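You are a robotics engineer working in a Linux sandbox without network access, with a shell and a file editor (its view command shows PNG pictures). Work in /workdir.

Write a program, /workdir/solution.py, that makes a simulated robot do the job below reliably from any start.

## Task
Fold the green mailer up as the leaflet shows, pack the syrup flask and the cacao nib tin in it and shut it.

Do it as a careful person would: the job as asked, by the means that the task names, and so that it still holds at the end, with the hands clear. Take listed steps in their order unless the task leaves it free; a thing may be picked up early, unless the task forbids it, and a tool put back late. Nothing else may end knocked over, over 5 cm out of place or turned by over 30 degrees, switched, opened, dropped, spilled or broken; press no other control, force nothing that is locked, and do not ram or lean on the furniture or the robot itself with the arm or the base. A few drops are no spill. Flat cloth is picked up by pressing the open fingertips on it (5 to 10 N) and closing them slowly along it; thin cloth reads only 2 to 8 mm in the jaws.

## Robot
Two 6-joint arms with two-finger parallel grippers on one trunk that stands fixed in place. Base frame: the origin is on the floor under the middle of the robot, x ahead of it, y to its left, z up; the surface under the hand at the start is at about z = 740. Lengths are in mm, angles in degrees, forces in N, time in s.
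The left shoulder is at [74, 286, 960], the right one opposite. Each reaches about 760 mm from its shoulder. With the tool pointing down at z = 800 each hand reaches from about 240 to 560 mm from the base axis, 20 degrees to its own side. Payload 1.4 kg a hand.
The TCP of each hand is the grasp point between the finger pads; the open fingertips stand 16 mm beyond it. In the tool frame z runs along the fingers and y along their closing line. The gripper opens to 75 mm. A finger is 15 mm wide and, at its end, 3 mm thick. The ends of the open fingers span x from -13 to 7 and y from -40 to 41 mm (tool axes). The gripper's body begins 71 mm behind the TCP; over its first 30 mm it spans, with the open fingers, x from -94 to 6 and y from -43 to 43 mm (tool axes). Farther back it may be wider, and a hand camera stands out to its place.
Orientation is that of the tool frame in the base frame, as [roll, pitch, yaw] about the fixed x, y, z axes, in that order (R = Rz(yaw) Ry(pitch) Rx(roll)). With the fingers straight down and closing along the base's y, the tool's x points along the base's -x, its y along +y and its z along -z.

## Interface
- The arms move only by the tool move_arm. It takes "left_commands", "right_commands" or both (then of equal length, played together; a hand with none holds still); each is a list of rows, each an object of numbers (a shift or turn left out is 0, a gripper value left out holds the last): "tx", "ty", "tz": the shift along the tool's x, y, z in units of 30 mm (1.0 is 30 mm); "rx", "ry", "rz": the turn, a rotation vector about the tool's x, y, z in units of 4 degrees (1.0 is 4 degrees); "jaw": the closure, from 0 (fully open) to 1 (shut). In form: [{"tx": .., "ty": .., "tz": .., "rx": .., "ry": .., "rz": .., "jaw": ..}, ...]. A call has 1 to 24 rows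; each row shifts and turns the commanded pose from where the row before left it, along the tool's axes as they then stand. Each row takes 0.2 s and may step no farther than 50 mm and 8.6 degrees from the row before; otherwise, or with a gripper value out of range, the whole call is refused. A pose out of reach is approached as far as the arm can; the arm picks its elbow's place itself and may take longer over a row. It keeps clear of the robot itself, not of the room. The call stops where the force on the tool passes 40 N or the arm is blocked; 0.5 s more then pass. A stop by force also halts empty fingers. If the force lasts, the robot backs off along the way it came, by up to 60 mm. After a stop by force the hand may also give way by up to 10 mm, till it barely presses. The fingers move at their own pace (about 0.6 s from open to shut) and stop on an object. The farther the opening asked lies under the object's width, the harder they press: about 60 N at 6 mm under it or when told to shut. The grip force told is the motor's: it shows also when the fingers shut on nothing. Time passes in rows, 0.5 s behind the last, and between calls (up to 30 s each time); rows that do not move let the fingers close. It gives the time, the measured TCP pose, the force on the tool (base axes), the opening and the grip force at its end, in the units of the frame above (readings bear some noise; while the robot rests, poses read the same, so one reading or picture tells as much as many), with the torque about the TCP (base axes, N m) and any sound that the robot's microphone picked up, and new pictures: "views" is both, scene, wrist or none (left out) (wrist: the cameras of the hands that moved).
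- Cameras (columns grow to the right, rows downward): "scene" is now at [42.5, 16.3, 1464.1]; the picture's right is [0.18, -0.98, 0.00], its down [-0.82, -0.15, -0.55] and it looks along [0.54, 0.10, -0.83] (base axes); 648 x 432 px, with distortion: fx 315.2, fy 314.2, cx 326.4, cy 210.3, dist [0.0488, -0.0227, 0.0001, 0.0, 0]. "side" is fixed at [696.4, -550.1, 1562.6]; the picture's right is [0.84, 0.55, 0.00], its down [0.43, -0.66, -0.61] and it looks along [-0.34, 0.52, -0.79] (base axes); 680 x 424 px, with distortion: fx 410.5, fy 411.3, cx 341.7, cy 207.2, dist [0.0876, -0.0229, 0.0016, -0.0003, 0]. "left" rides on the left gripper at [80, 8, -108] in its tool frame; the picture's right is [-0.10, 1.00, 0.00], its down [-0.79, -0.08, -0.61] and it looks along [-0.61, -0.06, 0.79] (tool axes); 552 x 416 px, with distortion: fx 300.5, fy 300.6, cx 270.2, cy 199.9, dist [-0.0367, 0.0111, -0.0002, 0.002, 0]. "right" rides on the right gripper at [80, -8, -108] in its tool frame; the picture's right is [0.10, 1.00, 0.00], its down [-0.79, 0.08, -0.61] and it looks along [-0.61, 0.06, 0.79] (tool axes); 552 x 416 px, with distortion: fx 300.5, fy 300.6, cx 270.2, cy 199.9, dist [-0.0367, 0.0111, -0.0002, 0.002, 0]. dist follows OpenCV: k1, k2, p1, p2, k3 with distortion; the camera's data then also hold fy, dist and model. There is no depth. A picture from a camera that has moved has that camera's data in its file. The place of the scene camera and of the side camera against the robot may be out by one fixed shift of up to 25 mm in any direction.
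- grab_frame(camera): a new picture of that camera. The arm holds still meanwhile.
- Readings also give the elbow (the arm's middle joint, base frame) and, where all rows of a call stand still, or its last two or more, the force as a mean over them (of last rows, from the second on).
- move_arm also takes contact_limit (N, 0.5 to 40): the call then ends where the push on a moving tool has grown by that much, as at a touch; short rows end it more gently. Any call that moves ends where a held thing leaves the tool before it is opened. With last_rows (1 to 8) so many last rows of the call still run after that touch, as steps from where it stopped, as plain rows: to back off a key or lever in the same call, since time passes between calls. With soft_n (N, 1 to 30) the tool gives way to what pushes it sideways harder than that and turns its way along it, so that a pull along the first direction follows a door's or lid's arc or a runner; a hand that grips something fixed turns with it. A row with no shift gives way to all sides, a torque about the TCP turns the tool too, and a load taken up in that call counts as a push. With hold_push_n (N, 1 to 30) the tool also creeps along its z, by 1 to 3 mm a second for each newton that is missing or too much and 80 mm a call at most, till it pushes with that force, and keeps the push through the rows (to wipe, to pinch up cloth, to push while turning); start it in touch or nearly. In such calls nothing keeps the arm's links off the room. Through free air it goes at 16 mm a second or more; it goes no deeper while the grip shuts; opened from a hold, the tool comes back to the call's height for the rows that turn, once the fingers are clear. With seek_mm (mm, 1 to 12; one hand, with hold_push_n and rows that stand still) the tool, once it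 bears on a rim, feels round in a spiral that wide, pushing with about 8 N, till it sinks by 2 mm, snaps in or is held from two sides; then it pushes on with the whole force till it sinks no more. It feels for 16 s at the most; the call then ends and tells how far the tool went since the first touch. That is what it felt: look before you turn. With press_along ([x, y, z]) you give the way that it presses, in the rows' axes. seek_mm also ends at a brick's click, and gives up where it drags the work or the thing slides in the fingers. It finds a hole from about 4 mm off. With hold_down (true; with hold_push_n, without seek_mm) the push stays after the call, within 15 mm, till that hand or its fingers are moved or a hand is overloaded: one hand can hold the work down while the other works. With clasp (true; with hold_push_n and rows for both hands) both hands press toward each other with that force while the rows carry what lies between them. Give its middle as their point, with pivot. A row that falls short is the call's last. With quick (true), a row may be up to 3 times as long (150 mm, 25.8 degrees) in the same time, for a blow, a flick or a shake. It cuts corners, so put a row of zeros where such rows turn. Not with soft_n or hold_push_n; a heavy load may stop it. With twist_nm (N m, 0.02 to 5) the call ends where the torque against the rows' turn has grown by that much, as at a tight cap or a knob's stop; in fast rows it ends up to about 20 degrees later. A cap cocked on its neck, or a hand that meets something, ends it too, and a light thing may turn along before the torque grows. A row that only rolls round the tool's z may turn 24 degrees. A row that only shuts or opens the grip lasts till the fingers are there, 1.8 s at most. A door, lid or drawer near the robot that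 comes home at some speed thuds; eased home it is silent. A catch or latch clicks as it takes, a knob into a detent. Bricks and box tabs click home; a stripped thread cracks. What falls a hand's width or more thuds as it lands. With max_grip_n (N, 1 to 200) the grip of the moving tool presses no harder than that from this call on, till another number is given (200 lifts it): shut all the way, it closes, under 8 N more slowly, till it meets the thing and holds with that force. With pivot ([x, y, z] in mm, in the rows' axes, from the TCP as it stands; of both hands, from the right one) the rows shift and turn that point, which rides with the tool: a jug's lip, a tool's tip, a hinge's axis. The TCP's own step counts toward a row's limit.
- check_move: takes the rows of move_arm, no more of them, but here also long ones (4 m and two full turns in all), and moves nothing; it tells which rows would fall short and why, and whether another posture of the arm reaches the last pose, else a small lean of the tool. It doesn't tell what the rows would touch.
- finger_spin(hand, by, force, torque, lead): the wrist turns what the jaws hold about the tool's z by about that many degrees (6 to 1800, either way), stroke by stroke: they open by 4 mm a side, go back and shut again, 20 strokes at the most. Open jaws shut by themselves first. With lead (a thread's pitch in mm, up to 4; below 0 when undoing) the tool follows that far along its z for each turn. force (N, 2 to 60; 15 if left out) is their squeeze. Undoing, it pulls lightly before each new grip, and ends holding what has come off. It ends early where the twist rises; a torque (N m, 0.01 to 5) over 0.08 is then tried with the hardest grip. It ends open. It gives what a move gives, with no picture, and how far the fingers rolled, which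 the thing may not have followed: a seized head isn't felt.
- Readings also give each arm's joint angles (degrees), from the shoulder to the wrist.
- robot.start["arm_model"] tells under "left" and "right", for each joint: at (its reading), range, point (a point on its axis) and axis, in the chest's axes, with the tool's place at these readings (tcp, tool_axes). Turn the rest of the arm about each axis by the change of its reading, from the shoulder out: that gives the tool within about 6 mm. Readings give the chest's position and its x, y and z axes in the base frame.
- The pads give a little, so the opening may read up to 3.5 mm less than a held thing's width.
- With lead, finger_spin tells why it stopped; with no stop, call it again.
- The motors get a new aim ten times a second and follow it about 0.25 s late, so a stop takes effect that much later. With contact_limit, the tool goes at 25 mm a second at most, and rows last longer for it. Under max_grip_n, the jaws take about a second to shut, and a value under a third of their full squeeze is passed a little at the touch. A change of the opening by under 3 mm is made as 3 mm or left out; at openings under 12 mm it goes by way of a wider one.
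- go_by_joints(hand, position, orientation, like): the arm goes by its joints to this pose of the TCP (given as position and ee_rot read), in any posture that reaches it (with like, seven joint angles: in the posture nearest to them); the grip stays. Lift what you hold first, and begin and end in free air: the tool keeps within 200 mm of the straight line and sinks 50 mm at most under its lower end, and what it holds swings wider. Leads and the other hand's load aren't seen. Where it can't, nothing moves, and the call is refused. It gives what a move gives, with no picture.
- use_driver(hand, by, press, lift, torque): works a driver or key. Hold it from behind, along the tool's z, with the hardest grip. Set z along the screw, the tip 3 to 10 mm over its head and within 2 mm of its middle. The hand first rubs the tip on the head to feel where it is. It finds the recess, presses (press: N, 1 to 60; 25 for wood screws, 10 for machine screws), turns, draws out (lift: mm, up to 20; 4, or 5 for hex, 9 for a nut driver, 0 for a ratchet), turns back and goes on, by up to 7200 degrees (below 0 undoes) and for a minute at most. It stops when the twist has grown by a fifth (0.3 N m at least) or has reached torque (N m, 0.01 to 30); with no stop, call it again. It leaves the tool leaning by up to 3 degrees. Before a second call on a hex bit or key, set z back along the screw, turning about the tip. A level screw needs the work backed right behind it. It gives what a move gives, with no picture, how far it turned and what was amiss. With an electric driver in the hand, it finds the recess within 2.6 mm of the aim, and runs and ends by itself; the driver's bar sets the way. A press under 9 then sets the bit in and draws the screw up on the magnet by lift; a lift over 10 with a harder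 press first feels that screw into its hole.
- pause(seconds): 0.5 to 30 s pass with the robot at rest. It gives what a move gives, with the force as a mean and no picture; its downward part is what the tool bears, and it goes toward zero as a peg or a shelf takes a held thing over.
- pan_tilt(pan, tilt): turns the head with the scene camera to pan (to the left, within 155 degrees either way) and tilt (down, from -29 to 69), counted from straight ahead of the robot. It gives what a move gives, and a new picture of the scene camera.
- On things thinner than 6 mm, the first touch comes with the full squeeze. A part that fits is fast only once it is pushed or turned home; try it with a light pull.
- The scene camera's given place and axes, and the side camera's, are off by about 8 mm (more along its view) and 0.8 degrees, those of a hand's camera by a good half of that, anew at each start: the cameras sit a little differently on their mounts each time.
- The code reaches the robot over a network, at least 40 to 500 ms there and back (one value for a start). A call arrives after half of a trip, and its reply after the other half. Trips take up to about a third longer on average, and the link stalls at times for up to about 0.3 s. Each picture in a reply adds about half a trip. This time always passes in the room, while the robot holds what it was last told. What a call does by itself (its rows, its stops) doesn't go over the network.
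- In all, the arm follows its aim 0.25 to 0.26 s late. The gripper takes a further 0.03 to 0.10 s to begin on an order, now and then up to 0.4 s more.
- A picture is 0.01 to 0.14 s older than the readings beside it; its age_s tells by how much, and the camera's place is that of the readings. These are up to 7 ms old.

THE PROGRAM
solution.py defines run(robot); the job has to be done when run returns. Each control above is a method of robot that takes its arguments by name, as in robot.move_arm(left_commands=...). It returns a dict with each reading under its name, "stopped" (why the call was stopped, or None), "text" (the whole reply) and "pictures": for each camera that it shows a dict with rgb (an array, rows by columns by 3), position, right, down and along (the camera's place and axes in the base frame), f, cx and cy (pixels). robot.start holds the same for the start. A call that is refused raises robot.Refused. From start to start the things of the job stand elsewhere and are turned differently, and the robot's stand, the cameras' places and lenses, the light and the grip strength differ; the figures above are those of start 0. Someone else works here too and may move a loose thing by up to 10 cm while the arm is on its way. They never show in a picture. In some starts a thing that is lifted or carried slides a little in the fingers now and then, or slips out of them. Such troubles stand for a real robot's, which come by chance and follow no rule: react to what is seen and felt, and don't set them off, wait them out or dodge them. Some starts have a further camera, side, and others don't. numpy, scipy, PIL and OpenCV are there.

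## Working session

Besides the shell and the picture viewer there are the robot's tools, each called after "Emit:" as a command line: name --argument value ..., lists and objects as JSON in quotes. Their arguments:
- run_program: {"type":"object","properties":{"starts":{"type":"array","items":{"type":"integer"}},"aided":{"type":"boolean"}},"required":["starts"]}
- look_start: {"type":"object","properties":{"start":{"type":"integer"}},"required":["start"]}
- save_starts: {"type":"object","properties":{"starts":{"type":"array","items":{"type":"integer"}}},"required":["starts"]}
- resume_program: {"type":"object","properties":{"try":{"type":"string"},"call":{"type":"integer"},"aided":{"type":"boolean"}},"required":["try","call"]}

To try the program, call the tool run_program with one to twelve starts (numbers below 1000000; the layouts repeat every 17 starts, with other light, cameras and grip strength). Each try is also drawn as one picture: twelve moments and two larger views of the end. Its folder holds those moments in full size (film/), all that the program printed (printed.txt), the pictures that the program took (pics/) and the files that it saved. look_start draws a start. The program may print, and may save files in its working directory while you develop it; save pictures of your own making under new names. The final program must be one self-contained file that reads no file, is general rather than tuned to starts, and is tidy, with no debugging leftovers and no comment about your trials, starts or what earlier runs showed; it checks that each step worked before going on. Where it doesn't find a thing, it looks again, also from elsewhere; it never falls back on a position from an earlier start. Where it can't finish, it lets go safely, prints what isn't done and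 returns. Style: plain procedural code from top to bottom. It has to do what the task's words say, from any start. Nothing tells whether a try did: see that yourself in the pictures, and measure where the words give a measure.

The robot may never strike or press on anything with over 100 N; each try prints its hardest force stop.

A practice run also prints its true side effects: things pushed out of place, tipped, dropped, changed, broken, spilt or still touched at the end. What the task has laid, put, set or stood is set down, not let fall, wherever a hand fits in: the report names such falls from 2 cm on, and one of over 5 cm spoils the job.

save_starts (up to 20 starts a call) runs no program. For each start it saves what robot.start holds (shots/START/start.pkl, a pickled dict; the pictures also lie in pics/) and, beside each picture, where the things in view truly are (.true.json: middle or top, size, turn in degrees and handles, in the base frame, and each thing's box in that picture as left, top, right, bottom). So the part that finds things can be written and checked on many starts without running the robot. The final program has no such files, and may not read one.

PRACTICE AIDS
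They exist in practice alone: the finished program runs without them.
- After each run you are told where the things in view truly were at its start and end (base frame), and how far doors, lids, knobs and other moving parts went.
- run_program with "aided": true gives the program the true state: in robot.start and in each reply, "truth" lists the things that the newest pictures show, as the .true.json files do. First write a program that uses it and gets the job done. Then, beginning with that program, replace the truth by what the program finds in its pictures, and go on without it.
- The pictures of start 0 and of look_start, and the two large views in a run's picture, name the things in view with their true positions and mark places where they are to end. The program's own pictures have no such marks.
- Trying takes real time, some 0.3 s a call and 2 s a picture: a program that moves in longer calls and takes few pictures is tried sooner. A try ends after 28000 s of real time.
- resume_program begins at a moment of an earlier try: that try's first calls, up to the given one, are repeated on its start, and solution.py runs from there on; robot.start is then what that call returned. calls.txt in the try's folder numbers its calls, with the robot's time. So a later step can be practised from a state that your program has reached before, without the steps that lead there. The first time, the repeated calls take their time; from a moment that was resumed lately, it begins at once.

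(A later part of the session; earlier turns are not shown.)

Emit:
run_program --starts '[1,2,5,6,10,13]' --aided true

```text
start 1: the program ran to its end; ended at 714 s after 335 calls; force stops 1, the hardest at 40 N; side effects: none; picture: runs/047_start1/film.png
truly, at the start (base frame, mm): green mailer middle [377.0, 31.0, 741.0], turned -87.0 degrees; syrup flask middle [363.0, 335.0, 751.0], turned 62.0 degrees; green mailer inside top [381.0, 31.0, 743.0], turned -87.0 degrees; cacao nib tin middle [369.0, -333.0, 750.0], turned 85.0 degrees; green mailer left outer wall middle [370.0, 159.0, 741.0], turned to -0.0 degrees (shut 90.0, open 0.0); green mailer left wall top middle [368.0, 197.0, 741.0], turned to 0.0 degrees (shut 90.0, open 0.0); green mailer right front ear middle [294.0, -89.0, 741.0], turned to -0.0 degrees (shut 90.0, open 0.0); green mailer left inner wall middle [366.0, 234.0, 741.0], turned to 0.0 degrees (shut 90.0, open 0.0); green mailer right outer wall middle [384.0, -97.0, 741.0], turned to -0.0 degrees (shut 90.0, open 0.0); green mailer right wall top middle [386.0, -134.0, 741.0], turned to 0.0 degrees (shut 90.0, open 0.0); green mailer left front ear middle [281.0, 141.0, 741.0], turned to -0.0 degrees (shut 90.0, open 0.0); green mailer right inner wall middle [388.0, -172.0, 741.0], turned to 0.0 degrees (shut 90.0, open 0.0); green mailer left back ear middle [460.0, 151.0, 741.0], turned to 0.0 degrees (shut 90.0, open 0.0); green mailer front wall middle [287.0, 26.0, 741.0], turned to 0.0 degrees (shut 90.0, open 0.0); green mailer right back ear middle [473.0, -79.0, 741.0], turned to 0.0 degrees (shut 90.0, open 0.0); green mailer back wall middle [468.0, 36.0, 741.0], turned to -0.0 degrees (shut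 90.0, open 0.0)
truly, at the end (base frame, mm): syrup flask middle [424.0, -1.0, 754.0], turned -91.0 degrees; green mailer left wall top middle [397.0, 101.0, 810.0], turned to 91.5 degrees (shut 90.0, open 0.0); green mailer right wall top middle [394.0, -79.0, 811.0], turned to 89.6 degrees (shut 90.0, open 0.0); green mailer left outer wall middle [398.0, 104.0, 776.0], turned to 89.6 degrees (shut 90.0, open 0.0); green mailer left inner wall middle [397.0, 97.0, 776.0], turned to 87.9 degrees (shut 90.0, open 0.0); green mailer right outer wall middle [393.0, -83.0, 776.0], turned to 89.6 degrees (shut 90.0, open 0.0); green mailer right inner wall middle [394.0, -76.0, 777.0], turned to 89.8 degrees (shut 90.0, open 0.0); green mailer right lid wing middle [395.0, -70.0, 783.0], turned to 93.1 degrees (shut 90.0, open 0.0); green mailer lid middle [396.0, 11.0, 808.0], turned to 91.5 degrees (shut 90.0, open 0.0); green mailer front wall middle [339.0, 12.0, 776.0], turned to 89.4 degrees (shut 90.0, open 0.0); green mailer back wall middle [451.0, 10.0, 776.0], turned to 90.9 degrees (shut 90.0, open 0.0)
truly, parts that move: green mailer left outer wall turns from 90 (shut) to 0 (open) degrees: -0 at the start, -1.9 to 90.4 on the way, 89.6 at the end; green mailer left wall top turns from 90 (shut) to 0 (open) degrees: 0 at the start, 0 to 99.5 on the way, 91.5 at the end; green mailer right front ear turns from 90 (shut) to 0 (open) degrees: -0 at the start, -2.4 to 165 on the way, 89.5 at the end; green mailer left inner wall turns from 90 (shut) to 0 (open) degrees: 0 at the start, 0 to 107.8 on the way, 87.9 at the end; green mailer right outer wall turns from 90 (shut) to 0 (open) degrees: -0 at the start, -0 to 120.7 on the way, 89.6 at the end; green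 mailer right wall top turns from 90 (shut) to 0 (open) degrees: 0 at the start, -1.5 to 96.6 on the way, 89.6 at the end; green mailer left front ear turns from 90 (shut) to 0 (open) degrees: -0 at the start, -1.8 to 163.2 on the way, 89.5 at the end; green mailer right inner wall turns from 90 (shut) to 0 (open) degrees: 0 at the start, -1.6 to 111.5 on the way, 89.8 at the end
Not done: shutting the lid. stopped in row 3 (left hand): the force on the tool passed its limit at 40 N (the readings are from after the stop); the commanded pose is now the measured one

start 2: the program ran to its end; ended at 826 s after 384 calls; force stops 1, the hardest at 44 N; side effects: none; picture: runs/047_start2/film.png
truly, at the start (base frame, mm): green mailer middle [287.0, 2.0, 741.0], turned -89.0 degrees; syrup flask middle [522.0, 306.0, 751.0], turned 67.0 degrees; green mailer inside top [291.0, 2.0, 743.0], turned -89.0 degrees; cacao nib tin middle [456.0, -232.0, 750.0], turned -27.0 degrees; green mailer right outer wall middle [290.0, -126.0, 741.0], turned to -0.0 degrees (shut 90.0, open 0.0); green mailer right front ear middle [200.0, -115.0, 741.0], turned to -0.0 degrees (shut 90.0, open 0.0); green mailer right wall top middle [291.0, -164.0, 741.0], turned to 0.0 degrees (shut 90.0, open 0.0); green mailer front wall middle [197.0, 0.0, 741.0], turned to 0.0 degrees (shut 90.0, open 0.0); green mailer right back ear middle [379.0, -111.0, 741.0], turned to 0.0 degrees (shut 90.0, open 0.0); green mailer right inner wall middle [291.0, -201.0, 741.0], turned to 0.0 degrees (shut 90.0, open 0.0); green mailer back wall middle [378.0, 4.0, 741.0], turned to -0.0 degrees (shut 90.0, open 0.0); green mailer left front ear middle [195.0, 115.0, 741.0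], turned to -0.0 degrees (shut 90.0, open 0.0); green mailer left outer wall middle [285.0, 130.0, 741.0], turned to -0.0 degrees (shut 90.0, open 0.0); green mailer right lid wing middle [470.0, -102.0, 741.0], turned to 0.0 degrees (shut 90.0, open 0.0); green mailer lid middle [468.0, 6.0, 741.0], turned to -0.0 degrees (shut 90.0, open 0.0); green mailer left back ear middle [375.0, 119.0, 741.0], turned to 0.0 degrees (shut 90.0, open 0.0)
truly, at the end (base frame, mm): green mailer middle [373.0, -11.0, 741.0], turned -94.0 degrees; syrup flask middle [439.0, 427.0, 751.0], turned 82.0 degrees; green mailer inside top [377.0, -11.0, 743.0], turned -94.0 degrees; cacao nib tin middle [436.0, -426.0, 750.0], turned -55.0 degrees; green mailer left inner wall middle [386.0, 177.0, 770.0], turned to 56.1 degrees (shut 90.0, open 0.0); green mailer right lid wing middle [427.0, -122.0, 865.0], turned to 0.0 degrees (shut 90.0, open 0.0); green mailer left wall top middle [384.0, 155.0, 742.0], turned to -0.4 degrees (shut 90.0, open 0.0); green mailer right wall top middle [367.0, -101.0, 810.0], turned to 91.1 degrees (shut 90.0, open 0.0); green mailer left lid wing middle [441.0, 93.0, 865.0], turned to 1.1 degrees (shut 90.0, open 0.0); green mailer right front ear middle [336.0, -98.0, 774.0], turned to 89.5 degrees (shut 90.0, open 0.0); green mailer right outer wall middle [367.0, -104.0, 776.0], turned to 89.6 degrees (shut 90.0, open 0.0); green mailer right inner wall middle [367.0, -97.0, 776.0], turned to 88.3 degrees (shut 90.0, open 0.0); green mailer left front ear middle [348.0, 83.0, 774.0], turned to 85.1 degrees (shut 90.0, open 0.0); green mailer left outer wall middle [382.0, 117.0, 742.0], turned to 0.0 degrees (shut 90.0, open 0.0); green mailer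 left back ear middle [412.0, 80.0, 776.0], turned to 83.6 degrees (shut 90.0, open 0.0); green mailer tuck flap middle [438.0, -15.0, 951.0], turned to 0.9 degrees (shut 90.0, open 0.0)
truly, parts that move: green mailer right outer wall turns from 90 (shut) to 0 (open) degrees: -0 at the start, -0.1 to 123.1 on the way, 89.6 at the end; green mailer right front ear turns from 90 (shut) to 0 (open) degrees: -0 at the start, -3.2 to 162.1 on the way, 89.5 at the end; green mailer right wall top turns from 90 (shut) to 0 (open) degrees: 0 at the start, -1.9 to 96.4 on the way, 91.1 at the end; green mailer front wall turns from 90 (shut) to 0 (open) degrees: 0 at the start, -4.7 to 136.7 on the way, 90.6 at the end; green mailer right back ear turns from 90 (shut) to 0 (open) degrees: 0 at the start, 0 to 157.5 on the way, 89.5 at the end; green mailer right inner wall turns from 90 (shut) to 0 (open) degrees: 0 at the start, -2.1 to 103.6 on the way, 88.3 at the end; green mailer back wall turns from 90 (shut) to 0 (open) degrees: -0 at the start, -0 to 137.1 on the way, 87.9 at the end; green mailer left front ear turns from 90 (shut) to 0 (open) degrees: -0 at the start, -1.3 to 162 on the way, 85.1 at the end
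Not done: rolling the left wall over, packing the flask, packing the tin, folding the wings, folding the tuck flap, shutting the lid. the end walls do not stand up

start 5: the program ran to its end; ended at 621 s after 267 calls; force stops 2, the hardest at 42 N; side effects: none; picture: runs/047_start5/film.png
truly, at the start (base frame, mm): green mailer middle [353.0, 101.0, 741.0], turned -117.0 degrees; syrup flask middle [548.0, 334.0, 751.0], turned 128.0 degrees; green mailer inside top [356.0, 99.0, 743.0], turned -117.0 degrees; cacao nib tin middle [501.0, -212.0, 750.0], turned -6.0 degrees; green mailer left front ear middle [325.0, 244.0, 741.0], turned to -0.0 degrees (shut 90.0, open 0.0); green mailer right inner wall middle [260.0, -80.0, 741.0], turned to 0.0 degrees (shut 90.0, open 0.0); green mailer left inner wall middle [445.0, 282.0, 741.0], turned to 0.0 degrees (shut 90.0, open 0.0); green mailer left wall top middle [428.0, 249.0, 741.0], turned to 0.0 degrees (shut 90.0, open 0.0); green mailer left outer wall middle [411.0, 215.0, 741.0], turned to -0.0 degrees (shut 90.0, open 0.0); green mailer right wall top middle [277.0, -47.0, 741.0], turned to 0.0 degrees (shut 90.0, open 0.0); green mailer right lid wing middle [464.0, -77.0, 741.0], turned to 0.0 degrees (shut 90.0, open 0.0); green mailer right back ear middle [380.0, -42.0, 741.0], turned to 0.0 degrees (shut 90.0, open 0.0); green mailer front wall middle [272.0, 142.0, 741.0], turned to 0.0 degrees (shut 90.0, open 0.0)
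truly, at the end (base frame, mm): green mailer middle [378.0, 27.0, 741.0], turned -94.0 degrees; syrup flask middle [429.0, 426.0, 751.0], turned 140.0 degrees; green mailer inside top [382.0, 27.0, 743.0], turned -94.0 degrees; cacao nib tin middle [453.0, -416.0, 750.0], turned -33.0 degrees; green mailer left inner wall middle [391.0, 230.0, 742.0], turned to -0.0 degrees (shut 90.0, open 0.0); green mailer left wall top middle [389.0, 193.0, 742.0], turned to 0.1 degrees (shut 90.0, open 0.0); green mailer left front ear middle [340.0, 124.0, 781.0], turned to 81.1 degrees (shut 90.0, open 0.0); green mailer right inner wall middle [370.0, -82.0, 840.0], turned to 15.2 degrees (shut 90.0, open 0.0); green mailer right wall top middle [369.0, -98.0, 806.0], turned to 38.8 degrees (shut 90.0, open 0.0); green mailer left outer wall middle [386.0, 155.0, 741.0], turned to -0.0 degrees (shut 90.0, open 0.0); green mailer left lid wing middle [490.0, 128.0, 855.0], turned to -0.7 degrees (shut 90.0, open 0.0); green mailer left back ear middle [432.0, 123.0, 781.0], turned to 68.9 degrees (shut 90.0, open 0.0); green mailer right lid wing middle [476.0, -87.0, 855.0], turned to 0.1 degrees (shut 90.0, open 0.0); green mailer right outer wall middle [370.0, -82.0, 772.0], turned to 61.9 degrees (shut 90.0, open 0.0); green mailer right front ear middle [328.0, -60.0, 781.0], turned to 89.5 degrees (shut 90.0, open 0.0); green mailer right back ear middle [418.0, -70.0, 782.0], turned to 80.7 degrees (shut 90.0, open 0.0)
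truly, parts that move: green mailer left front ear turns from 90 (shut) to 0 (open) degrees: -0 at the start, -1.3 to 165.1 on the way, 81.1 at the end; green mailer right inner wall turns from 90 (shut) to 0 (open) degrees: 0 at the start, -1.8 to 31.4 on the way, 15.2 at the end; green mailer left inner wall turns from 90 (shut) to 0 (open) degrees: 0 at the start, 0 to 0 on the way, -0 at the end; green mailer left wall top turns from 90 (shut) to 0 (open) degrees: 0 at the start, 0 to 0.1 on the way, 0.1 at the end; green mailer left outer wall turns from 90 (shut) to 0 (open) degrees: -0 at the start, -1.9 to 0.6 on the way, -0 at the end; green mailer right wall top turns from 90 (shut) to 0 (open) degrees: 0 at the start, -1.7 to 69.8 on the way, 38.8 at the end; green mailer right lid wing turns from 90 (shut) to 0 (open) degrees: 0 at the start, 0 to 0.1 on the way, 0.1 at the end; green mailer right back ear turns from 90 (shut) to 0 (open) degrees: 0 at the start, 0 to 152.7 on the way, 80.7 at the end
Not done: rolling the right wall over, rolling the left wall over, packing the flask, packing the tin, folding the wings, folding the tuck flap, shutting the lid. stopped in row 8 (right hand): the force on the tool passed its limit at 40 N (the readings are from after the stop); the commanded pose is now the measured one

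start 6: the program ran to its end; ended at 263 s after 126 calls; force stops 0; side effects: none; picture: runs/047_start6/film.png
truly, at the start (base frame, mm): green mailer middle [321.0, -153.0, 741.0], turned -79.0 degrees; syrup flask middle [413.0, 235.0, 751.0], turned -71.0 degrees; green mailer inside top [325.0, -152.0, 743.0], turned -79.0 degrees; cacao nib tin middle [292.0, -533.0, 750.0], turned -60.0 degrees; green mailer right inner wall middle [360.0, -352.0, 741.0], turned to 0.0 degrees (shut 90.0, open 0.0); green mailer right wall top middle [352.0, -316.0, 741.0], turned to 0.0 degrees (shut 90.0, open 0.0); green mailer right front ear middle [255.0, -283.0, 741.0], turned to -0.0 degrees (shut 90.0, open 0.0); green mailer right outer wall middle [345.0, -279.0, 741.0], turned to -0.0 degrees (shut 90.0, open 0.0); green mailer right back ear middle [431.0, -249.0, 741.0], turned to 0.0 degrees (shut 90.0, open 0.0); green mailer front wall middle [232.0, -170.0, 741.0], turned to 0.0 degrees (shut 90.0, open 0.0); green mailer back wall middle [410.0, -136.0, 741.0], turned to -0.0 degrees (shut 90.0, open 0.0); green mailer right lid wing middle [518.0, -224.0, 741.0], turned to 0.0 degrees (shut 90.0, open 0.0); green mailer left inner wall middle [282.0, 47.0, 741.0], turned to 0.0 degrees (shut 90.0, open 0.0); green mailer left wall top middle [290.0, 10.0, 741.0], turned to 0.0 degrees (shut 90.0, open 0.0); green mailer lid middle [498.0, -119.0, 741.0], turned to -0.0 degrees (shut 90.0, open 0.0); green mailer left front ear middle [211.0, -57.0, 741.0], turned to -0.0 degrees (shut 90.0, open 0.0)
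truly, at the end (base frame, mm): green mailer middle [378.0, 4.0, 758.0], turned -50.0 degrees; syrup flask middle [423.0, 412.0, 751.0], turned -43.0 degrees; green mailer inside top [382.0, 7.0, 758.0], turned -50.0 degrees; cacao nib tin middle [292.0, -533.0, 750.0], turned -60.0 degrees; green mailer left inner wall middle [249.0, 160.0, 759.0], turned to 0.7 degrees (shut 90.0, open 0.0); green mailer right front ear middle [401.0, -127.0, 805.0], turned to -0.1 degrees (shut 90.0, open 0.0); green mailer left wall top middle [272.0, 132.0, 758.0], turned to 0.6 degrees (shut 90.0, open 0.0); green mailer left lid wing middle [446.0, 201.0, 742.0], turned to 1.3 degrees (shut 90.0, open 0.0); green mailer left back ear middle [372.0, 148.0, 742.0], turned to 1.2 degrees (shut 90.0, open 0.0); green mailer left outer wall middle [297.0, 103.0, 758.0], turned to -0.1 degrees (shut 90.0, open 0.0); green mailer left front ear middle [254.0, 50.0, 805.0], turned to -0.0 degrees (shut 90.0, open 0.0); green mailer front wall middle [327.0, -39.0, 806.0], turned to 51.6 degrees (shut 90.0, open 0.0); green mailer right inner wall middle [509.0, -151.0, 762.0], turned to -0.1 degrees (shut 90.0, open 0.0); green mailer right wall top middle [485.0, -123.0, 761.0], turned to 0.0 degrees (shut 90.0, open 0.0); green mailer right outer wall middle [460.0, -94.0, 759.0], turned to 2.5 degrees (shut 90.0, open 0.0); green mailer lid middle [515.0, 118.0, 742.0], turned to 0.3 degrees (shut 90.0, open 0.0)
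truly, parts that move: green mailer right inner wall turns from 90 (shut) to 0 (open) degrees: 0 at the start, -7.2 to 8 on the way, -0.1 at the end; green mailer right wall top turns from 90 (shut) to 0 (open) degrees: 0 at the start, -6.9 to 7.9 on the way, 0 at the end; green mailer right front ear turns from 90 (shut) to 0 (open) degrees: -0 at the start, -3.7 to 0.2 on the way, -0.1 at the end; green mailer right outer wall turns from 90 (shut) to 0 (open) degrees: -0 at the start, -0 to 12.8 on the way, 2.5 at the end; green mailer right back ear turns from 90 (shut) to 0 (open) degrees: 0 at the start, 0 to 2 on the way, 1.3 at the end; green mailer front wall turns from 90 (shut) to 0 (open) degrees: 0 at the start, 0 to 123.5 on the way, 51.6 at the end; green mailer back wall turns from 90 (shut) to 0 (open) degrees: -0 at the start, -0 to 45.1 on the way, 16.6 at the end; green mailer right lid wing turns from 90 (shut) to 0 (open) degrees: 0 at the start, 0 to 1.2 on the way, 1.2 at the end
Not done: raising the front and back wall, setting the mailer straight, folding the left ears in, folding the right ears in, creasing the right wall, rolling the right wall over, rolling the left wall over, packing the flask, packing the tin, folding the wings, folding the tuck flap, shutting the lid. the mailer is not seen as expected

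start 10: the program ran to its end; ended at 541 s after 261 calls; force stops 1, the hardest at 47 N; side effects: none; picture: runs/047_start10/film.png
truly, at the start (base frame, mm): green mailer middle [376.0, -27.0, 741.0], turned -122.0 degrees; syrup flask middle [402.0, 324.0, 751.0], turned -4.0 degrees; green mailer inside top [379.0, -30.0, 743.0], turned -122.0 degrees; cacao nib tin middle [541.0, -316.0, 750.0], turned -157.0 degrees; green mailer left front ear middle [360.0, 118.0, 741.0], turned to -0.0 degrees (shut 90.0, open 0.0); green mailer front wall middle [299.0, 20.0, 741.0], turned to 0.0 degrees (shut 90.0, open 0.0); green mailer left outer wall middle [443.0, 81.0, 741.0], turned to -0.0 degrees (shut 90.0, open 0.0); green mailer left wall top middle [463.0, 113.0, 741.0], turned to 0.0 degrees (shut 90.0, open 0.0); green mailer left inner wall middle [483.0, 145.0, 741.0], turned to 0.0 degrees (shut 90.0, open 0.0); green mailer right front ear middle [239.0, -78.0, 741.0], turned to -0.0 degrees (shut 90.0, open 0.0); green mailer left back ear middle [513.0, 23.0, 741.0], turned to 0.0 degrees (shut 90.0, open 0.0); green mailer back wall middle [453.0, -76.0, 741.0], turned to -0.0 degrees (shut 90.0, open 0.0); green mailer right outer wall middle [308.0, -136.0, 741.0], turned to -0.0 degrees (shut 90.0, open 0.0); green mailer right wall top middle [288.0, -168.0, 741.0], turned to 0.0 degrees (shut 90.0, open 0.0); green mailer right back ear middle [391.0, -173.0, 741.0], turned to 0.0 degrees (shut 90.0, open 0.0); green mailer left lid wing middle [586.0, -31.0, 741.0], turned to 0.0 degrees (shut 90.0, open 0.0)
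truly, at the end (base frame, mm): green mailer middle [365.0, 9.0, 741.0], turned -93.0 degrees; syrup flask middle [407.0, 414.0, 751.0], turned 10.0 degrees; green mailer inside top [369.0, 9.0, 743.0], turned -93.0 degrees; cacao nib tin middle [418.0, -440.0, 750.0], turned -173.0 degrees; green mailer left inner wall middle [375.0, 212.0, 743.0], turned to 0.9 degrees (shut 90.0, open 0.0); green mailer right inner wall middle [359.0, -113.0, 839.0], turned to 10.6 degrees (shut 90.0, open 0.0); green mailer right wall top middle [359.0, -121.0, 803.0], turned to 37.3 degrees (shut 90.0, open 0.0); green mailer left wall top middle [373.0, 175.0, 742.0], turned to 0.8 degrees (shut 90.0, open 0.0); green mailer left front ear middle [324.0, 112.0, 780.0], turned to 65.5 degrees (shut 90.0, open 0.0); green mailer left outer wall middle [371.0, 137.0, 742.0], turned to 0.0 degrees (shut 90.0, open 0.0); green mailer left lid wing middle [476.0, 112.0, 855.0], turned to -0.4 degrees (shut 90.0, open 0.0); green mailer right outer wall middle [360.0, -103.0, 771.0], turned to 56.7 degrees (shut 90.0, open 0.0); green mailer right front ear middle [317.0, -80.0, 781.0], turned to 86.5 degrees (shut 90.0, open 0.0); green mailer left back ear middle [417.0, 105.0, 781.0], turned to 72.1 degrees (shut 90.0, open 0.0); green mailer right lid wing middle [465.0, -103.0, 855.0], turned to 0.1 degrees (shut 90.0, open 0.0); green mailer right back ear middle [407.0, -87.0, 782.0], turned to 80.1 degrees (shut 90.0, open 0.0)
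truly, parts that move: green mailer left front ear turns from 90 (shut) to 0 (open) degrees: -0 at the start, -1.4 to 158.8 on the way, 65.5 at the end; green mailer front wall turns from 90 (shut) to 0 (open) degrees: 0 at the start, -7.7 to 137 on the way, 70.3 at the end; green mailer left outer wall turns from 90 (shut) to 0 (open) degrees: -0 at the start, -2.1 to 1.1 on the way, 0 at the end; green mailer left wall top turns from 90 (shut) to 0 (open) degrees: 0 at the start, 0 to 1.1 on the way, 0.8 at the end; green mailer left inner wall turns from 90 (shut) to 0 (open) degrees: 0 at the start, 0 to 1.2 on the way, 0.9 at the end; green mailer right front ear turns from 90 (shut) to 0 (open) degrees: -0 at the start, -3.3 to 158 on the way, 86.5 at the end; green mailer left back ear turns from 90 (shut) to 0 (open) degrees: 0 at the start, -0.7 to 160.6 on the way, 72.1 at the end; green mailer back wall turns from 90 (shut) to 0 (open) degrees: -0 at the start, -0 to 137.7 on the way, 66.9 at the end
Not done: rolling the right wall over, rolling the left wall over, packing the flask, packing the tin, folding the wings, folding the tuck flap, shutting the lid. the end walls do not stand up

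start 13: the program ran to its end; ended at 518 s after 234 calls; force stops 1, the hardest at 41 N; side effects: none; picture: runs/047_start13/film.png
truly, at the start (base frame, mm): green mailer middle [423.0, 70.0, 741.0], turned -70.0 degrees; syrup flask middle [560.0, 445.0, 751.0], turned 65.0 degrees; green mailer inside top [427.0, 71.0, 743.0], turned -70.0 degrees; cacao nib tin middle [539.0, -237.0, 750.0], turned 50.0 degrees; green mailer right front ear middle [378.0, -69.0, 741.0], turned to -0.0 degrees (shut 90.0, open 0.0); green mailer front wall middle [338.0, 39.0, 741.0], turned to 0.0 degrees (shut 90.0, open 0.0); green mailer right outer wall middle [467.0, -51.0, 741.0], turned to -0.0 degrees (shut 90.0, open 0.0); green mailer left front ear middle [299.0, 147.0, 741.0], turned to -0.0 degrees (shut 90.0, open 0.0); green mailer right wall top middle [480.0, -86.0, 741.0], turned to 0.0 degrees (shut 90.0, open 0.0); green mailer right inner wall middle [492.0, -121.0, 741.0], turned to 0.0 degrees (shut 90.0, open 0.0); green mailer left inner wall middle [353.0, 261.0, 741.0], turned to 0.0 degrees (shut 90.0, open 0.0); green mailer left outer wall middle [379.0, 190.0, 741.0], turned to -0.0 degrees (shut 90.0, open 0.0); green mailer right back ear middle [546.0, -8.0, 741.0], turned to 0.0 degrees (shut 90.0, open 0.0); green mailer back wall middle [508.0, 101.0, 741.0], turned to -0.0 degrees (shut 90.0, open 0.0); green mailer left wall top middle [366.0, 226.0, 741.0], turned to 0.0 degrees (shut 90.0, open 0.0); green mailer left back ear middle [468.0, 209.0, 741.0], turned to 0.0 degrees (shut 90.0, open 0.0)
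truly, at the end (base frame, mm): green mailer middle [485.0, -87.0, 790.0], turned -104.0 degrees; syrup flask middle [450.0, 441.0, 751.0], turned 66.0 degrees; green mailer inside top [489.0, -88.0, 788.0], turned -104.0 degrees; cacao nib tin middle [452.0, -423.0, 750.0], turned 26.0 degrees; green mailer right front ear middle [468.0, -179.0, 845.0], turned to 88.0 degrees (shut 90.0, open 0.0); green mailer right inner wall middle [525.0, -184.0, 833.0], turned to 68.0 degrees (shut 90.0, open 0.0); green mailer right wall top middle [510.0, -215.0, 826.0], turned to 32.5 degrees (shut 90.0, open 0.0); green mailer right outer wall middle [485.0, -196.0, 806.0], turned to 69.7 degrees (shut 90.0, open 0.0); green mailer front wall middle [471.0, -86.0, 864.0], turned to 70.8 degrees (shut 90.0, open 0.0); green mailer right back ear middle [527.0, -192.0, 767.0], turned to 84.0 degrees (shut 90.0, open 0.0); green mailer back wall middle [552.0, -102.0, 745.0], turned to 55.0 degrees (shut 90.0, open 0.0); green mailer right lid wing middle [612.0, -229.0, 743.0], turned to 0.5 degrees (shut 90.0, open 0.0); green mailer left front ear middle [513.0, 10.0, 854.0], turned to 57.2 degrees (shut 90.0, open 0.0); green mailer lid middle [638.0, -124.0, 746.0], turned to -1.6 degrees (shut 90.0, open 0.0); green mailer left back ear middle [574.0, -5.0, 771.0], turned to 63.3 degrees (shut 90.0, open 0.0); green mailer left outer wall middle [511.0, 38.0, 790.0], turned to -11.7 degrees (shut 90.0, open 0.0)
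truly, parts that move: green mailer right front ear turns from 90 (shut) to 0 (open) degrees: -0 at the start, -3 to 164.6 on the way, 88 at the end; green mailer front wall turns from 90 (shut) to 0 (open) degrees: 0 at the start, -3.9 to 136.7 on the way, 70.8 at the end; green mailer right outer wall turns from 90 (shut) to 0 (open) degrees: -0 at the start, -0 to 122.1 on the way, 69.7 at the end; green mailer left front ear turns from 90 (shut) to 0 (open) degrees: -0 at the start, -1.3 to 161.6 on the way, 57.2 at the end; green mailer right wall top turns from 90 (shut) to 0 (open) degrees: 0 at the start, -2.2 to 66.6 on the way, 32.5 at the end; green mailer right inner wall turns from 90 (shut) to 0 (open) degrees: 0 at the start, -2.4 to 115.7 on the way, 68 at the end; green mailer left inner wall turns from 90 (shut) to 0 (open) degrees: 0 at the start, 0 to 31.8 on the way, 11.6 at the end; green mailer left outer wall turns from 90 (shut) to 0 (open) degrees: -0 at the start, -36.5 to 12.3 on the way, -11.7 at the end
Not done: rolling the right wall over, rolling the left wall over, packing the flask, packing the tin, folding the wings, folding the tuck flap, shutting the lid. the mailer is not seen as expected
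```

```bash
cd /workdir; awk '/== STAGE 8/{f=1} f' runs/047_start1/out.txt | cut -c1-175 | grep -v -E "draw_wall|hold:|scoop|pick:5|park:" | sed -n 1,150p
```

```text
== STAGE 8 close_right_wall call 122 t 294.4 real 1220
123   SURVEY close_right_wall:528 (374 3 -89) true (380 8 741 -88 0) amiss 0.00 back 44/46 front 55/55 Lfe 90/88 Lbe 82/79 Rwal 60/61 Rtop -1/0 Rlin 3/0 cpu 1.2 | 
126 t306 close_right_wall:534 l(-121 0 124) lag(1 0 1) F(-1 1 0) o30 | 
135 t323 close_end_walls:438 l(-73 -4 95) lag(1 4 3) F(0 -1 0) o75 | 
136 t324 close_end_walls:439 l(-72 -1 81) lag(0 1 1) F(0 0 0) o75 | 
137 t326 close_end_walls:440 l(-74 3 70) lag(2 -3 -2) F(-1 0 12) o75 | back=64 front=73
138 t327 close_end_walls:442 l(-75 3 66) lag(3 -3 0) F(-2 -1 16) o50 | back=74 front=81 lid=0
139 t328 close_end_walls:443 l(-75 2 60) lag(3 -2 2) F(0 -3 19) o29 | Lfe=85 Lbe=75 back=84 front=86
140 t330 close_end_walls:444 l(-77 5 57) lag(5 -5 1) F(-1 -2 21) o18 | back=88 lid=-8 Rbe=86
141   SURVEY close_right_wall:540 (374 2 -89) true (380 7 741 -88 0) amiss 0.00 back 82/88 front 85/85 cpu 0.6 | 
143 t335 close_right_wall:548 r(213 -16 162) lag(2 2 3) F(1 0 -1) o30 | 
144 t337 roll_wall:516 r(236 -14 30) lag(-1 0 2) F(-2 -2 1) o20 | Rwal=59
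145 t340 wrap:470 r(123 -14 51) lag(2 0 -1) F(1 1 0) o58 | Rbe=90 Rwal=90 Rfe=90
146 t342 wrap:471 r(97 -16 53) lag(2 2 1) F(2 2 2) o58 | box=(380 7 743 -88 1) Rlin=11 Lwal=2 Rtop=50
147 t344 wrap:472 r(99 -26 50) lag(-1 12 5) F(1 -2 2) o58 | box=(380 7 741 -88 0) Rlin=20 Lfe=83 Rtop=96 Lbe=73
148 t347 wrap:473 r(96 -16 14) lag(0 2 -1) F(0 1 4) o32 | Rlin=63
149 t348 wrap:474 r(96 -17 13) lag(0 3 0) F(0 -1 0) o35 | box=(380 7 742 -88 0)
150 t350 wrap:477 r(90 -16 14) lag(1 2 -1) F(0 -1 1) o8 | box=(380 8 742 -88 0) Rlin=111 Rtop=69
151 t352 sink_tabs:491 r(85 -13 13) lag(6 -1 0) F(-2 3 18) o8 | box=(380 8 741 -88 0)
152 t354 sink_tabs:493 r(85 -13 12) lag(6 -1 1) F(-1 2 17) o9 | Rlin=105 Rtop=76
153 t355 sink_tabs:493 r(84 -12 12) lag(7 -2 1) F(0 2 16) o9 | Rlin=100 Rtop=80 !! click, click
154 t357 sink_tabs:493 r(84 -13 8) lag(7 -1 5) F(-3 4 11) o9 | 
155 t359 sink_tabs:494 r(89 -6 18) lag(1 -2 -3) F(0 -1 0) o30 | box=(381 8 742 -88 0)
156 t362 sink_tabs:495 r(149 -12 129) lag(1 2 1) F(0 1 -1) o30 | 
157   SURVEY roll_wall:519 (365 6 -91) true (381 8 742 -88 0) amiss 0.08 Rwal 88/90 Rtop 31/80 Rlin 63/99 cpu 2.1 | 
158 t367 seat_wall:503 r(65 0 100) lag(1 -3 0) F(1 1 1) o0 | 
159 t371 seat_wall:504 r(64 2 72) lag(2 -5 0) F(-2 3 24) o0 | box=(380 8 741 -88 0) Rlin=88 Rtop=93
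160 t375 seat_wall:505 r(148 -14 128) lag(2 4 2) F(-2 -2 0) o0 | box=(380 8 742 -88 0)
161 t377 close_right_wall:550 l(-57 0 61) lag(1 0 3) F(0 1 3) o19 | box=(377 4 741 -88 0) Lfe=93 Lwal=0 Lbe=88 front=88
162 t380 close_right_wall:551 l(-150 -4 127) lag(0 4 3) F(1 -3 0) o19 | box=(376 4 741 -87 0) Lfe=88 Lbe=82
== RESULT 8 close_right_wall True | box=(376 4 741 -87 0) syrup=(364 439 751 81 0) cacao=(372 -418 750 72 0) Rlin=88 Lfe=88 Rtop=92 Lbe=82 back=89 front=88 lid=-1 Rbe=90 Rwal=
== STAGE 9 close_left_wall call 163 t 382.9 real 1561
164   SURVEY close_left_wall:557 (371 0 -88) true (376 4 741 -87 0) amiss 0.00 Lwal -1/0 Ltop 4/0 Llin -0/0 back 89/89 front 87/88 Lfe 85/88 Lbe 86/82 cpu 1.5 | 
165 t388 close_left_wall:562 r(87 -7 38) lag(3 -1 -2) F(-1 0 1) o44 | box=(377 4 742 -87 1)
166 t390 close_left_wall:563 r(88 -7 37) lag(2 -1 -1) F(1 0 1) o9 | box=(378 7 742 -87 1) Rtop=91
167 t391 close_left_wall:564 r(85 -4 37) lag(5 -4 -1) F(-2 -2 13) o9 | box=(378 7 742 -87 0)
  WITHDRAW stopped in row 3 (left hand): the force on the tool passed its limit at 40 N (the readings are from after the stop); the commanded pose is now the measured one
171     
172 t397 withdraw:756 l(-221 5 9) lag(-8 -3 -3) F(2 0 2) o60 | 
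173 t399 withdraw:757 l(-238 -5 76) lag(-2 3 3) F(1 1 0) o60 | 
174 t400 withdraw:760 l(-238 -5 147) lag(-2 4 3) F(1 -1 0) o60 | 
175 t402 withdraw:761 l(-342 -68 192) lag(-1 1 3) F(0 0 -1) o60 | 
176 t404 withdraw:756 r(67 31 68) lag(17 -31 -29) F(0 0 0) o29 | box=(394 18 741 -81 0)
177 t405 withdraw:757 r(73 12 135) lag(13 -23 -25) F(0 0 -2) o29 | box=(394 19 741 -81 0)
178 t406 withdraw:760 r(74 11 151) lag(0 0 -1) F(1 -1 -1) o29 | 
179 t409 withdraw:761 r(333 -98 191) lag(3 4 4) F(0 1 -1) o29 | 
180   SURVEY close_left_wall:557 (387 14 -82) true (394 19 741 -81 0) amiss 0.00 Lwal 2/0 Ltop 4/0 Llin -6/0 back 89/89 front 65/88 Lfe 90/88 Lbe 84/81 cpu 1.4 | 
181 t414 close_left_wall:562 r(87 -2 47) lag(3 -6 -11) F(-1 1 0) o44 | box=(396 18 743 -80 1)
182 t416 close_left_wall:563 r(88 -5 42) lag(2 -3 -6) F(0 0 0) o9 | box=(397 22 742 -81 1) Rlin=90
183 t417 close_left_wall:564 r(85 0 43) lag(5 -8 -7) F(0 -3 14) o9 | 
189 t431 raise_door:397 l(-177 -9 26) lag(3 4 3) F(-1 1 -2) o75 | box=(397 19 742 -81 0) Llin=6 Ltop=7 Lwal=16
190 t433 raise_door:398 l(-99 -3 63) lag(-1 -2 -2) F(-2 1 0) o75 | box=(398 19 742 -81 0) Llin=1 Ltop=1 Lwal=87 Lbe=89
191 t436 close_left_wall:569 l(-236 -5 99) lag(-1 0 2) F(2 -2 0) o75 | 
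192   SURVEY close_left_wall:570 (392 14 -82) true (398 19 742 -81 0) amiss 0.00 Lwal 41/87 cpu 0.6 | 
193 t439 roll_wall:516 l(-234 -14 32) lag(-1 0 0) F(1 -1 1) o20 | box=(398 19 741 -81 0) Lwal=40
194 t442 wrap:470 l(-124 -13 49) lag(-1 -1 1) F(-1 0 0) o58 | Lfe=90 Lwal=89
195 t443 wrap:471 l(-99 -17 52) lag(0 3 2) F(-2 0 0) o58 | Llin=11 Ltop=49
196 t446 wrap:472 l(-100 -21 49) lag(2 7 6) F(-1 -3 0) o58 | Llin=18 Ltop=100
197 t449 wrap:473 l(-96 -15 14) lag(0 1 -1) F(1 0 2) o35 | Llin=58
198 t450 wrap:474 l(-97 -15 14) lag(1 1 -1) F(-1 -1 0) o35 | 
199 t452 wrap:477 l(-89 -14 14) lag(-2 0 -1) F(1 0 2) o8 | box=(399 17 741 -81 0) Llin=108 Ltop=73
200 t454 sink_tabs:491 l(-87 -14 12) lag(-4 0 1) F(1 4 20) o8 | 
201 t456 sink_tabs:493 l(-87 -14 11) lag(-4 0 2) F(1 1 19) o9 | Llin=100 Ltop=80 !! click, click
202 t458 sink_tabs:493 l(-86 -13 12) lag(-5 -1 1) F(2 2 18) o9 | 
203 t459 sink_tabs:493 l(-86 -13 7) lag(-5 -1 6) F(1 1 15) o9 | 
204 t461 sink_tabs:494 l(-92 -9 14) lag(2 1 1) F(-1 0 1) o30 | 
205 t464 sink_tabs:495 l(-151 -8 130) lag(1 -2 0) F(1 -3 0) o30 | 
206   SURVEY roll_wall:519 (392 13 -83) true (399 17 741 -81 0) amiss 0.00 Lwal 90/90 Ltop 28/80 Llin 83/99 cpu 1.6 | 
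207 t469 seat_wall:503 l(-66 -1 101) lag(0 -2 -1) F(-1 1 1) o0 | 
208 t473 seat_wall:504 l(-68 0 70) lag(2 -3 2) F(1 2 23) o0 | Llin=88 Ltop=93
209 t477 seat_wall:505 l(-149 -11 128) lag(-1 1 2) F(0 0 0) o0 | 
210 t478 close_left_wall:572 r(90 -12 36) lag(0 4 0) F(-1 0 0) o44 | box=(399 17 742 -81 0)
211 t480 close_left_wall:573 r(90 -12 123) lag(0 4 2) F(0 0 -1) o44 | box=(399 17 741 -81 0)
== RESULT 9 close_left_wall True | box=(399 17 741 -81 0) syrup=(364 439 751 81 0) cacao=(372 -418 750 72 0) Llin=88 Ltop=92 Rlin=90 Lfe=90 Lwal=90 Rtop=90 Lbe=90 back=89 fron
== STAGE 10 pack syrup flask call 212 t 482.3 real 2008
213   SURVEY pack:617 (396 13 -81) true (399 17 741 -81 0) amiss 0.00 cpu 0.3 | 
215   ITEM syrup flask (360 423 79) true (364 439 751 81 0)
216 t489 pick:604 l(-411 26 56) lag(1 -1 -1) F(0 1 1) o75 | 
217   ITEM syrup flask (357 436 80) true (364 439 751 81 0)
218 t491 pick:609 l(-416 26 9) lag(-1 -1 -1) F(0 1 1) o75 | 
219 t492 pick:609 l(-418 25 9) lag(-1 -2 -2) F(0 0 0) o75 | 
220 t496 pick:610 l(-418 23 7) lag(-1 1 -1) F(0 1 0) o52 | syrup=(366 439 751 80 0)
221 t497 pack:627 l(-417 19 101) lag(-2 5 6) F(0 -1 -3) o52 | syrup=(364 439 845 80 1)
222 t503 pack:628 l(-212 -9 111) lag(2 1 3) F(0 0 0) o52 | syrup=(365 213 855 -72 6)
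223 t504 pack:628 l(-202 -10 113) lag(2 0 2) F(2 1 -1) o52 | syrup=(365 204 857 -78 7)
224   SURVEY pack:629 (397 13 -81) true (399 17 741 -81 0) amiss 0.00 cpu 0.4 | syrup=(364 203 856 -78 7)
225 t506 pack:630 l(-2 -12 108) lag(2 3 2) F(-3 -2 -1) o52 | syrup=(394 4 851 -79 7)
226 t508 pack:631 l(0 -1 28) lag(0 4 0) F(0 0 -1) o52 | syrup=(404 4 770 -79 7)
227 t509 pack:631 l(-4 2 26) lag(4 4 2) F(-1 0 -1) o52 | syrup=(407 8 768 -79 7)
228 t510 pack:631 l(0 4 27) lag(3 3 3) F(-1 -1 -2) o52 | box=(400 17 742 -81 0) syrup=(410 5 770 -79 8)
229 t512 pack:632 l(-1 4 15) lag(5 6 -1) F(-3 -1 4) o52 | box=(400 17 741 -81 0) syrup=(408 7 757 -79 7)
230 t513 pack:633 l(3 7 16) lag(1 2 -1) F(0 0 1) o60 | syrup=(409 7 754 -79 0)
231 t516 pack:634 l(-214 -10 142) lag(-1 -3 -1) F(1 2 1) o60 | 
== RESULT 10 pack True | box=(400 17 741 -81 0) syrup=(409 7 754 -79 0) cacao=(372 -418 750 72 0) Llin=88 Ltop=92 Rlin=90 Lfe=90 Lwal=90 Rtop=90 Lbe=90 back=89 front=89 Lwin=-
== STAGE 11 pack cacao nib tin call 233 t 519.3 real 2107
234   SURVEY pack:617 (397 13 -81) true (400 17 741 -81 0) amiss 0.00 cpu 0.3 | 
236   ITEM cacao nib tin (362 -423 71) true (372 -418 750 72 0)
237 t526 pick:604 r(423 -104 57) lag(3 4 -2) F(0 1 1) o75 | 
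238   ITEM cacao nib tin (356 -425 72) true (372 -418 750 72 0)
239 t529 pick:609 r(424 -103 11) lag(2 0 -3) F(1 0 1) o75 | 
240 t530 pick:609 r(424 -105 7) lag(4 2 -2) F(0 0 0) o75 | 
241 t531 pick:609 r(426 -103 7) lag(4 2 -1) F(-1 0 -1) o75 | 
242 t534 pick:610 r(427 -103 7) lag(4 2 -1) F(0 0 1) o52 | cacao=(373 -418 750 72 0)
243 t535 pack:627 r(425 -106 104) lag(5 5 2) F(-1 1 -1) o52 | cacao=(371 -419 848 72 1)
244 t538 pack:628 r(201 -10 116) lag(-1 4 0) F(0 -2 -1) o52 | cacao=(428 -180 860 98 8)
245   SURVEY pack:629 (397 13 -81) true (400 17 741 -81 0) amiss 0.00 cpu 0.2 | 
246 t541 pack:630 r(1 -8 112) lag(-1 3 -1) F(2 -3 -2) o52 | cacao=(396 17 854 98 8)
247 t542 pack:631 r(-4 2 55) lag(4 1 -5) F(0 -1 0) o52 | box=(400 17 742 -81 0) cacao=(404 22 796 98 8)
248 t543 pack:631 r(0 3 50) lag(3 1 -5) F(1 -2 0) o52 | cacao=(405 19 791 98 8) lid=-3
249 t545 pack:632 r(2 1 37) lag(1 5 -8) F(0 1 5) o52 | box=(400 17 741 -81 0) cacao=(404 16 779 98 7)
250 t546 pack:633 r(1 3 37) lag(2 3 -9) F(0 -1 0) o60 | cacao=(403 16 775 98 0)
251 t549 pack:634 r(213 -10 140) lag(2 0 0) F(-1 2 0) o60 | lid=-1
== RESULT 11 pack True | box=(400 17 741 -81 0) syrup=(409 7 754 -79 0) cacao=(403 16 775 98 0) Llin=88 Ltop=92 Rlin=90 Lfe=90 Lwal=90 Rtop=90 Lbe=90 back=89 front=89 Lwin=-1 
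== STAGE 12 fold_wings call 253 t 553.1 real 2189
254   SURVEY fold_wings:685 (397 13 -81) true (400 17 741 -81 0) amiss 0.00 Lwin 0/-1 Rwin 0/0 cpu 1.1 | 
255 t560 crease_wings:651 l(-173 56 165) lag(1 1 1) F(0 -1 1) o52 r(171 53 168) lag(1 3 -2) F(-2 -4 0) o50 | 
256 t562 crease_wings:652 l(-116 59 134) lag(-2 -2 -5) F(0 2 1) o52 r(117 55 126) lag(1 2 2) F(1 -1 1) o50 | 
257 t564 crease_wings:653 l(-118 55 129) lag(0 2 -1) F(-1 -1 0) o2 r(117 55 130) lag(1 2 -2) F(0 0 1) o2 | box=(402 18 741 -81 0) syrup=(411 7 754 -79 0) cacao=(404 17 775 97 
258 t568 crease_wings:659 l(-70 27 130) lag(4 -3 -2) F(-2 0 0) o2 r(107 31 129) lag(1 0 0) F(0 1 -2) o2 | box=(394 6 742 -90 0) syrup=(401 -6 754 -88 0) cacao=(397 4 775 89 0)
259 t573 crease_wings:659 l(-101 31 130) lag(1 -5 -1) F(-1 0 -1) o2 r(68 23 130) lag(-2 1 -2) F(3 -1 0) o2 | box=(394 7 741 -92 0) syrup=(400 -5 754 -90 0) cacao=(396 6 775 87
260 t576 crease_wings:659 l(-101 31 130) lag(1 -6 -1) F(-1 1 -1) o2 r(101 27 130) lag(-1 -1 -1) F(0 1 -2) o2 | box=(395 7 742 -91 0) syrup=(402 -5 754 -89 0) cacao=(398 6 775 
261 t577 crease_wings:660 l(-101 28 128) lag(1 -3 0) F(0 1 0) o30 r(100 26 130) lag(0 0 -1) F(0 1 -1) o30 | box=(395 7 741 -91 0) Lwin=60 Rwin=58
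262 t578 crease_wings:661 l(-121 -9 163) lag(-1 -4 -3) F(0 1 0) o30 r(120 -13 160) lag(2 0 -1) F(-1 1 0) o30 | 
263   SURVEY fold_wings:688 (388 2 -91) true (395 7 741 -91 0) amiss 0.00 Lwin 62/60 Rwin 60/58 cpu 0.9 | 
264 t584 squeeze_wings:675 l(-152 20 132) lag(2 0 1) F(0 -2 0) o54 r(149 15 133) lag(1 4 -1) F(1 0 0) o54 | 
265 t585 squeeze_wings:676 l(-112 22 132) lag(0 -2 1) F(-1 3 -1) o54 r(111 19 133) lag(1 1 -1) F(0 0 0) o54 | 
266 t587 squeeze_wings:677 l(-67 14 136) lag(-7 2 -3) F(-1 -1 1) o54 r(66 12 140) lag(8 4 -8) F(1 0 -1) o54 | box=(399 7 741 -90 0) syrup=(405 -5 754 -88 0) cacao=(401 5 775 8
267 t591 squeeze_wings:678 l(-44 51 134) lag(3 2 -1) F(-3 -1 0) o8 r(44 50 138) lag(-3 2 -6) F(3 0 2) o7 | box=(397 9 741 -91 0) syrup=(404 -3 754 -88 0) cacao=(400 7 775 88 0
268 t593 squeeze_wings:680 l(-80 17 129) lag(0 -1 4) F(0 0 0) o54 r(77 16 133) lag(3 -1 0) F(0 1 -1) o54 | box=(399 10 741 -91 0) syrup=(405 -3 754 -89 0) cacao=(401 8 775 88 
269 t595 squeeze_wings:681 l(-168 16 131) lag(-2 2 1) F(2 -2 -1) o54 r(168 15 134) lag(2 3 -1) F(-2 -3 0) o54 | Lwin=93 Rwin=93
270   SURVEY fold_wings:692 (395 5 -92) true (399 10 741 -91 0) amiss 0.00 Lwin 95/93 Rwin 95/93 cpu 0.4 | 
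== RESULT 12 fold_wings True | box=(399 10 741 -91 0) syrup=(405 -3 754 -89 0) cacao=(401 8 775 88 0) Llin=88 Ltop=92 Rlin=90 Lfe=90 Lwal=90 Rtop=90 Lbe=90 back=90 front=90 Lw
== STAGE 13 crease_tuck call 271 t 599.7 real 2415
272   SURVEY crease_tuck:705 (394 5 -92) true (399 10 741 -91 0) amiss 0.00 tuck -2/0 cpu 0.5 | 
273 t605 crease_tuck:706 r(68 55 273) lag(0 1 -4) F(-1 2 2) o50 | 
274 t606 crease_tuck:707 r(40 56 219) lag(0 1 -4) F(-1 2 1) o50 | 
275 t608 crease_tuck:708 r(40 56 218) lag(0 1 -4) F(1 0 1) o2 | 
276 t612 crease_tuck:709 r(39 135 149) lag(1 2 -4) F(2 -3 9) o2 | box=(418 10 777 -90 40) syrup=(449 -2 768 -90 40) cacao=(462 7 784 90 40) lid=3 tuck=118
277 t615 crease_tuck:711 r(41 28 200) lag(-1 0 -2) F(-1 1 2) o2 | box=(398 10 742 -92 1) syrup=(427 -2 754 -92 1) cacao=(428 7 775 88 1) lid=-2 tuck=62
278 t616 crease_tuck:712 r(41 27 199) lag(-1 1 -1) F(0 0 1) o40 | box=(398 10 741 -92 0) syrup=(426 -2 754 -92 0) cacao=(427 7 775 88 0)
279 t618 crease_tuck:713 r(190 -11 225) lag(2 1 -3) F(-1 1 1) o40 | 
280   SURVEY crease_tuck:715 (393 5 -92) true (398 10 741 -92 0) amiss 0.02 tuck 60/61 cpu 0.7 | 
== RESULT 13 crease_tuck True | box=(398 10 741 -92 0) syrup=(426 -2 754 -92 0) cacao=(427 7 775 88 0) Llin=88 Ltop=92 Rlin=90 Lfe=90 Lwal=90 Rtop=90 Lbe=90 back=89 front=91 L
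== STAGE 14 shut_lid call 280 t 617.9 real 2483
281 t623 shut_lid:726 r(-2 14 225) lag(-1 0 -5) F(0 1 0) o68 | 
282 t625 shut_lid:728 r(-2 4 176) lag(-1 -5 1) F(0 0 3) o68 | cacao=(426 7 775 88 0) lid=8 tuck=90
283 t626 shut_lid:729 r(0 5 159) lag(-3 1 1) F(1 -4 2) o68 | lid=10 tuck=114
284 t628 shut_lid:730 r(-2 3 155) lag(-1 2 2) F(-1 1 2) o46 | tuck=120
285 t629 shut_lid:731 r(-3 -13 144) lag(0 2 0) F(2 0 3) o46 | lid=19
286 t630 shut_lid:731 r(-3 -26 131) lag(0 2 -3) F(1 2 3) o46 | box=(397 10 741 -91 0) syrup=(425 -2 754 -91 0) cacao=(425 7 775 89 0) lid=30
```

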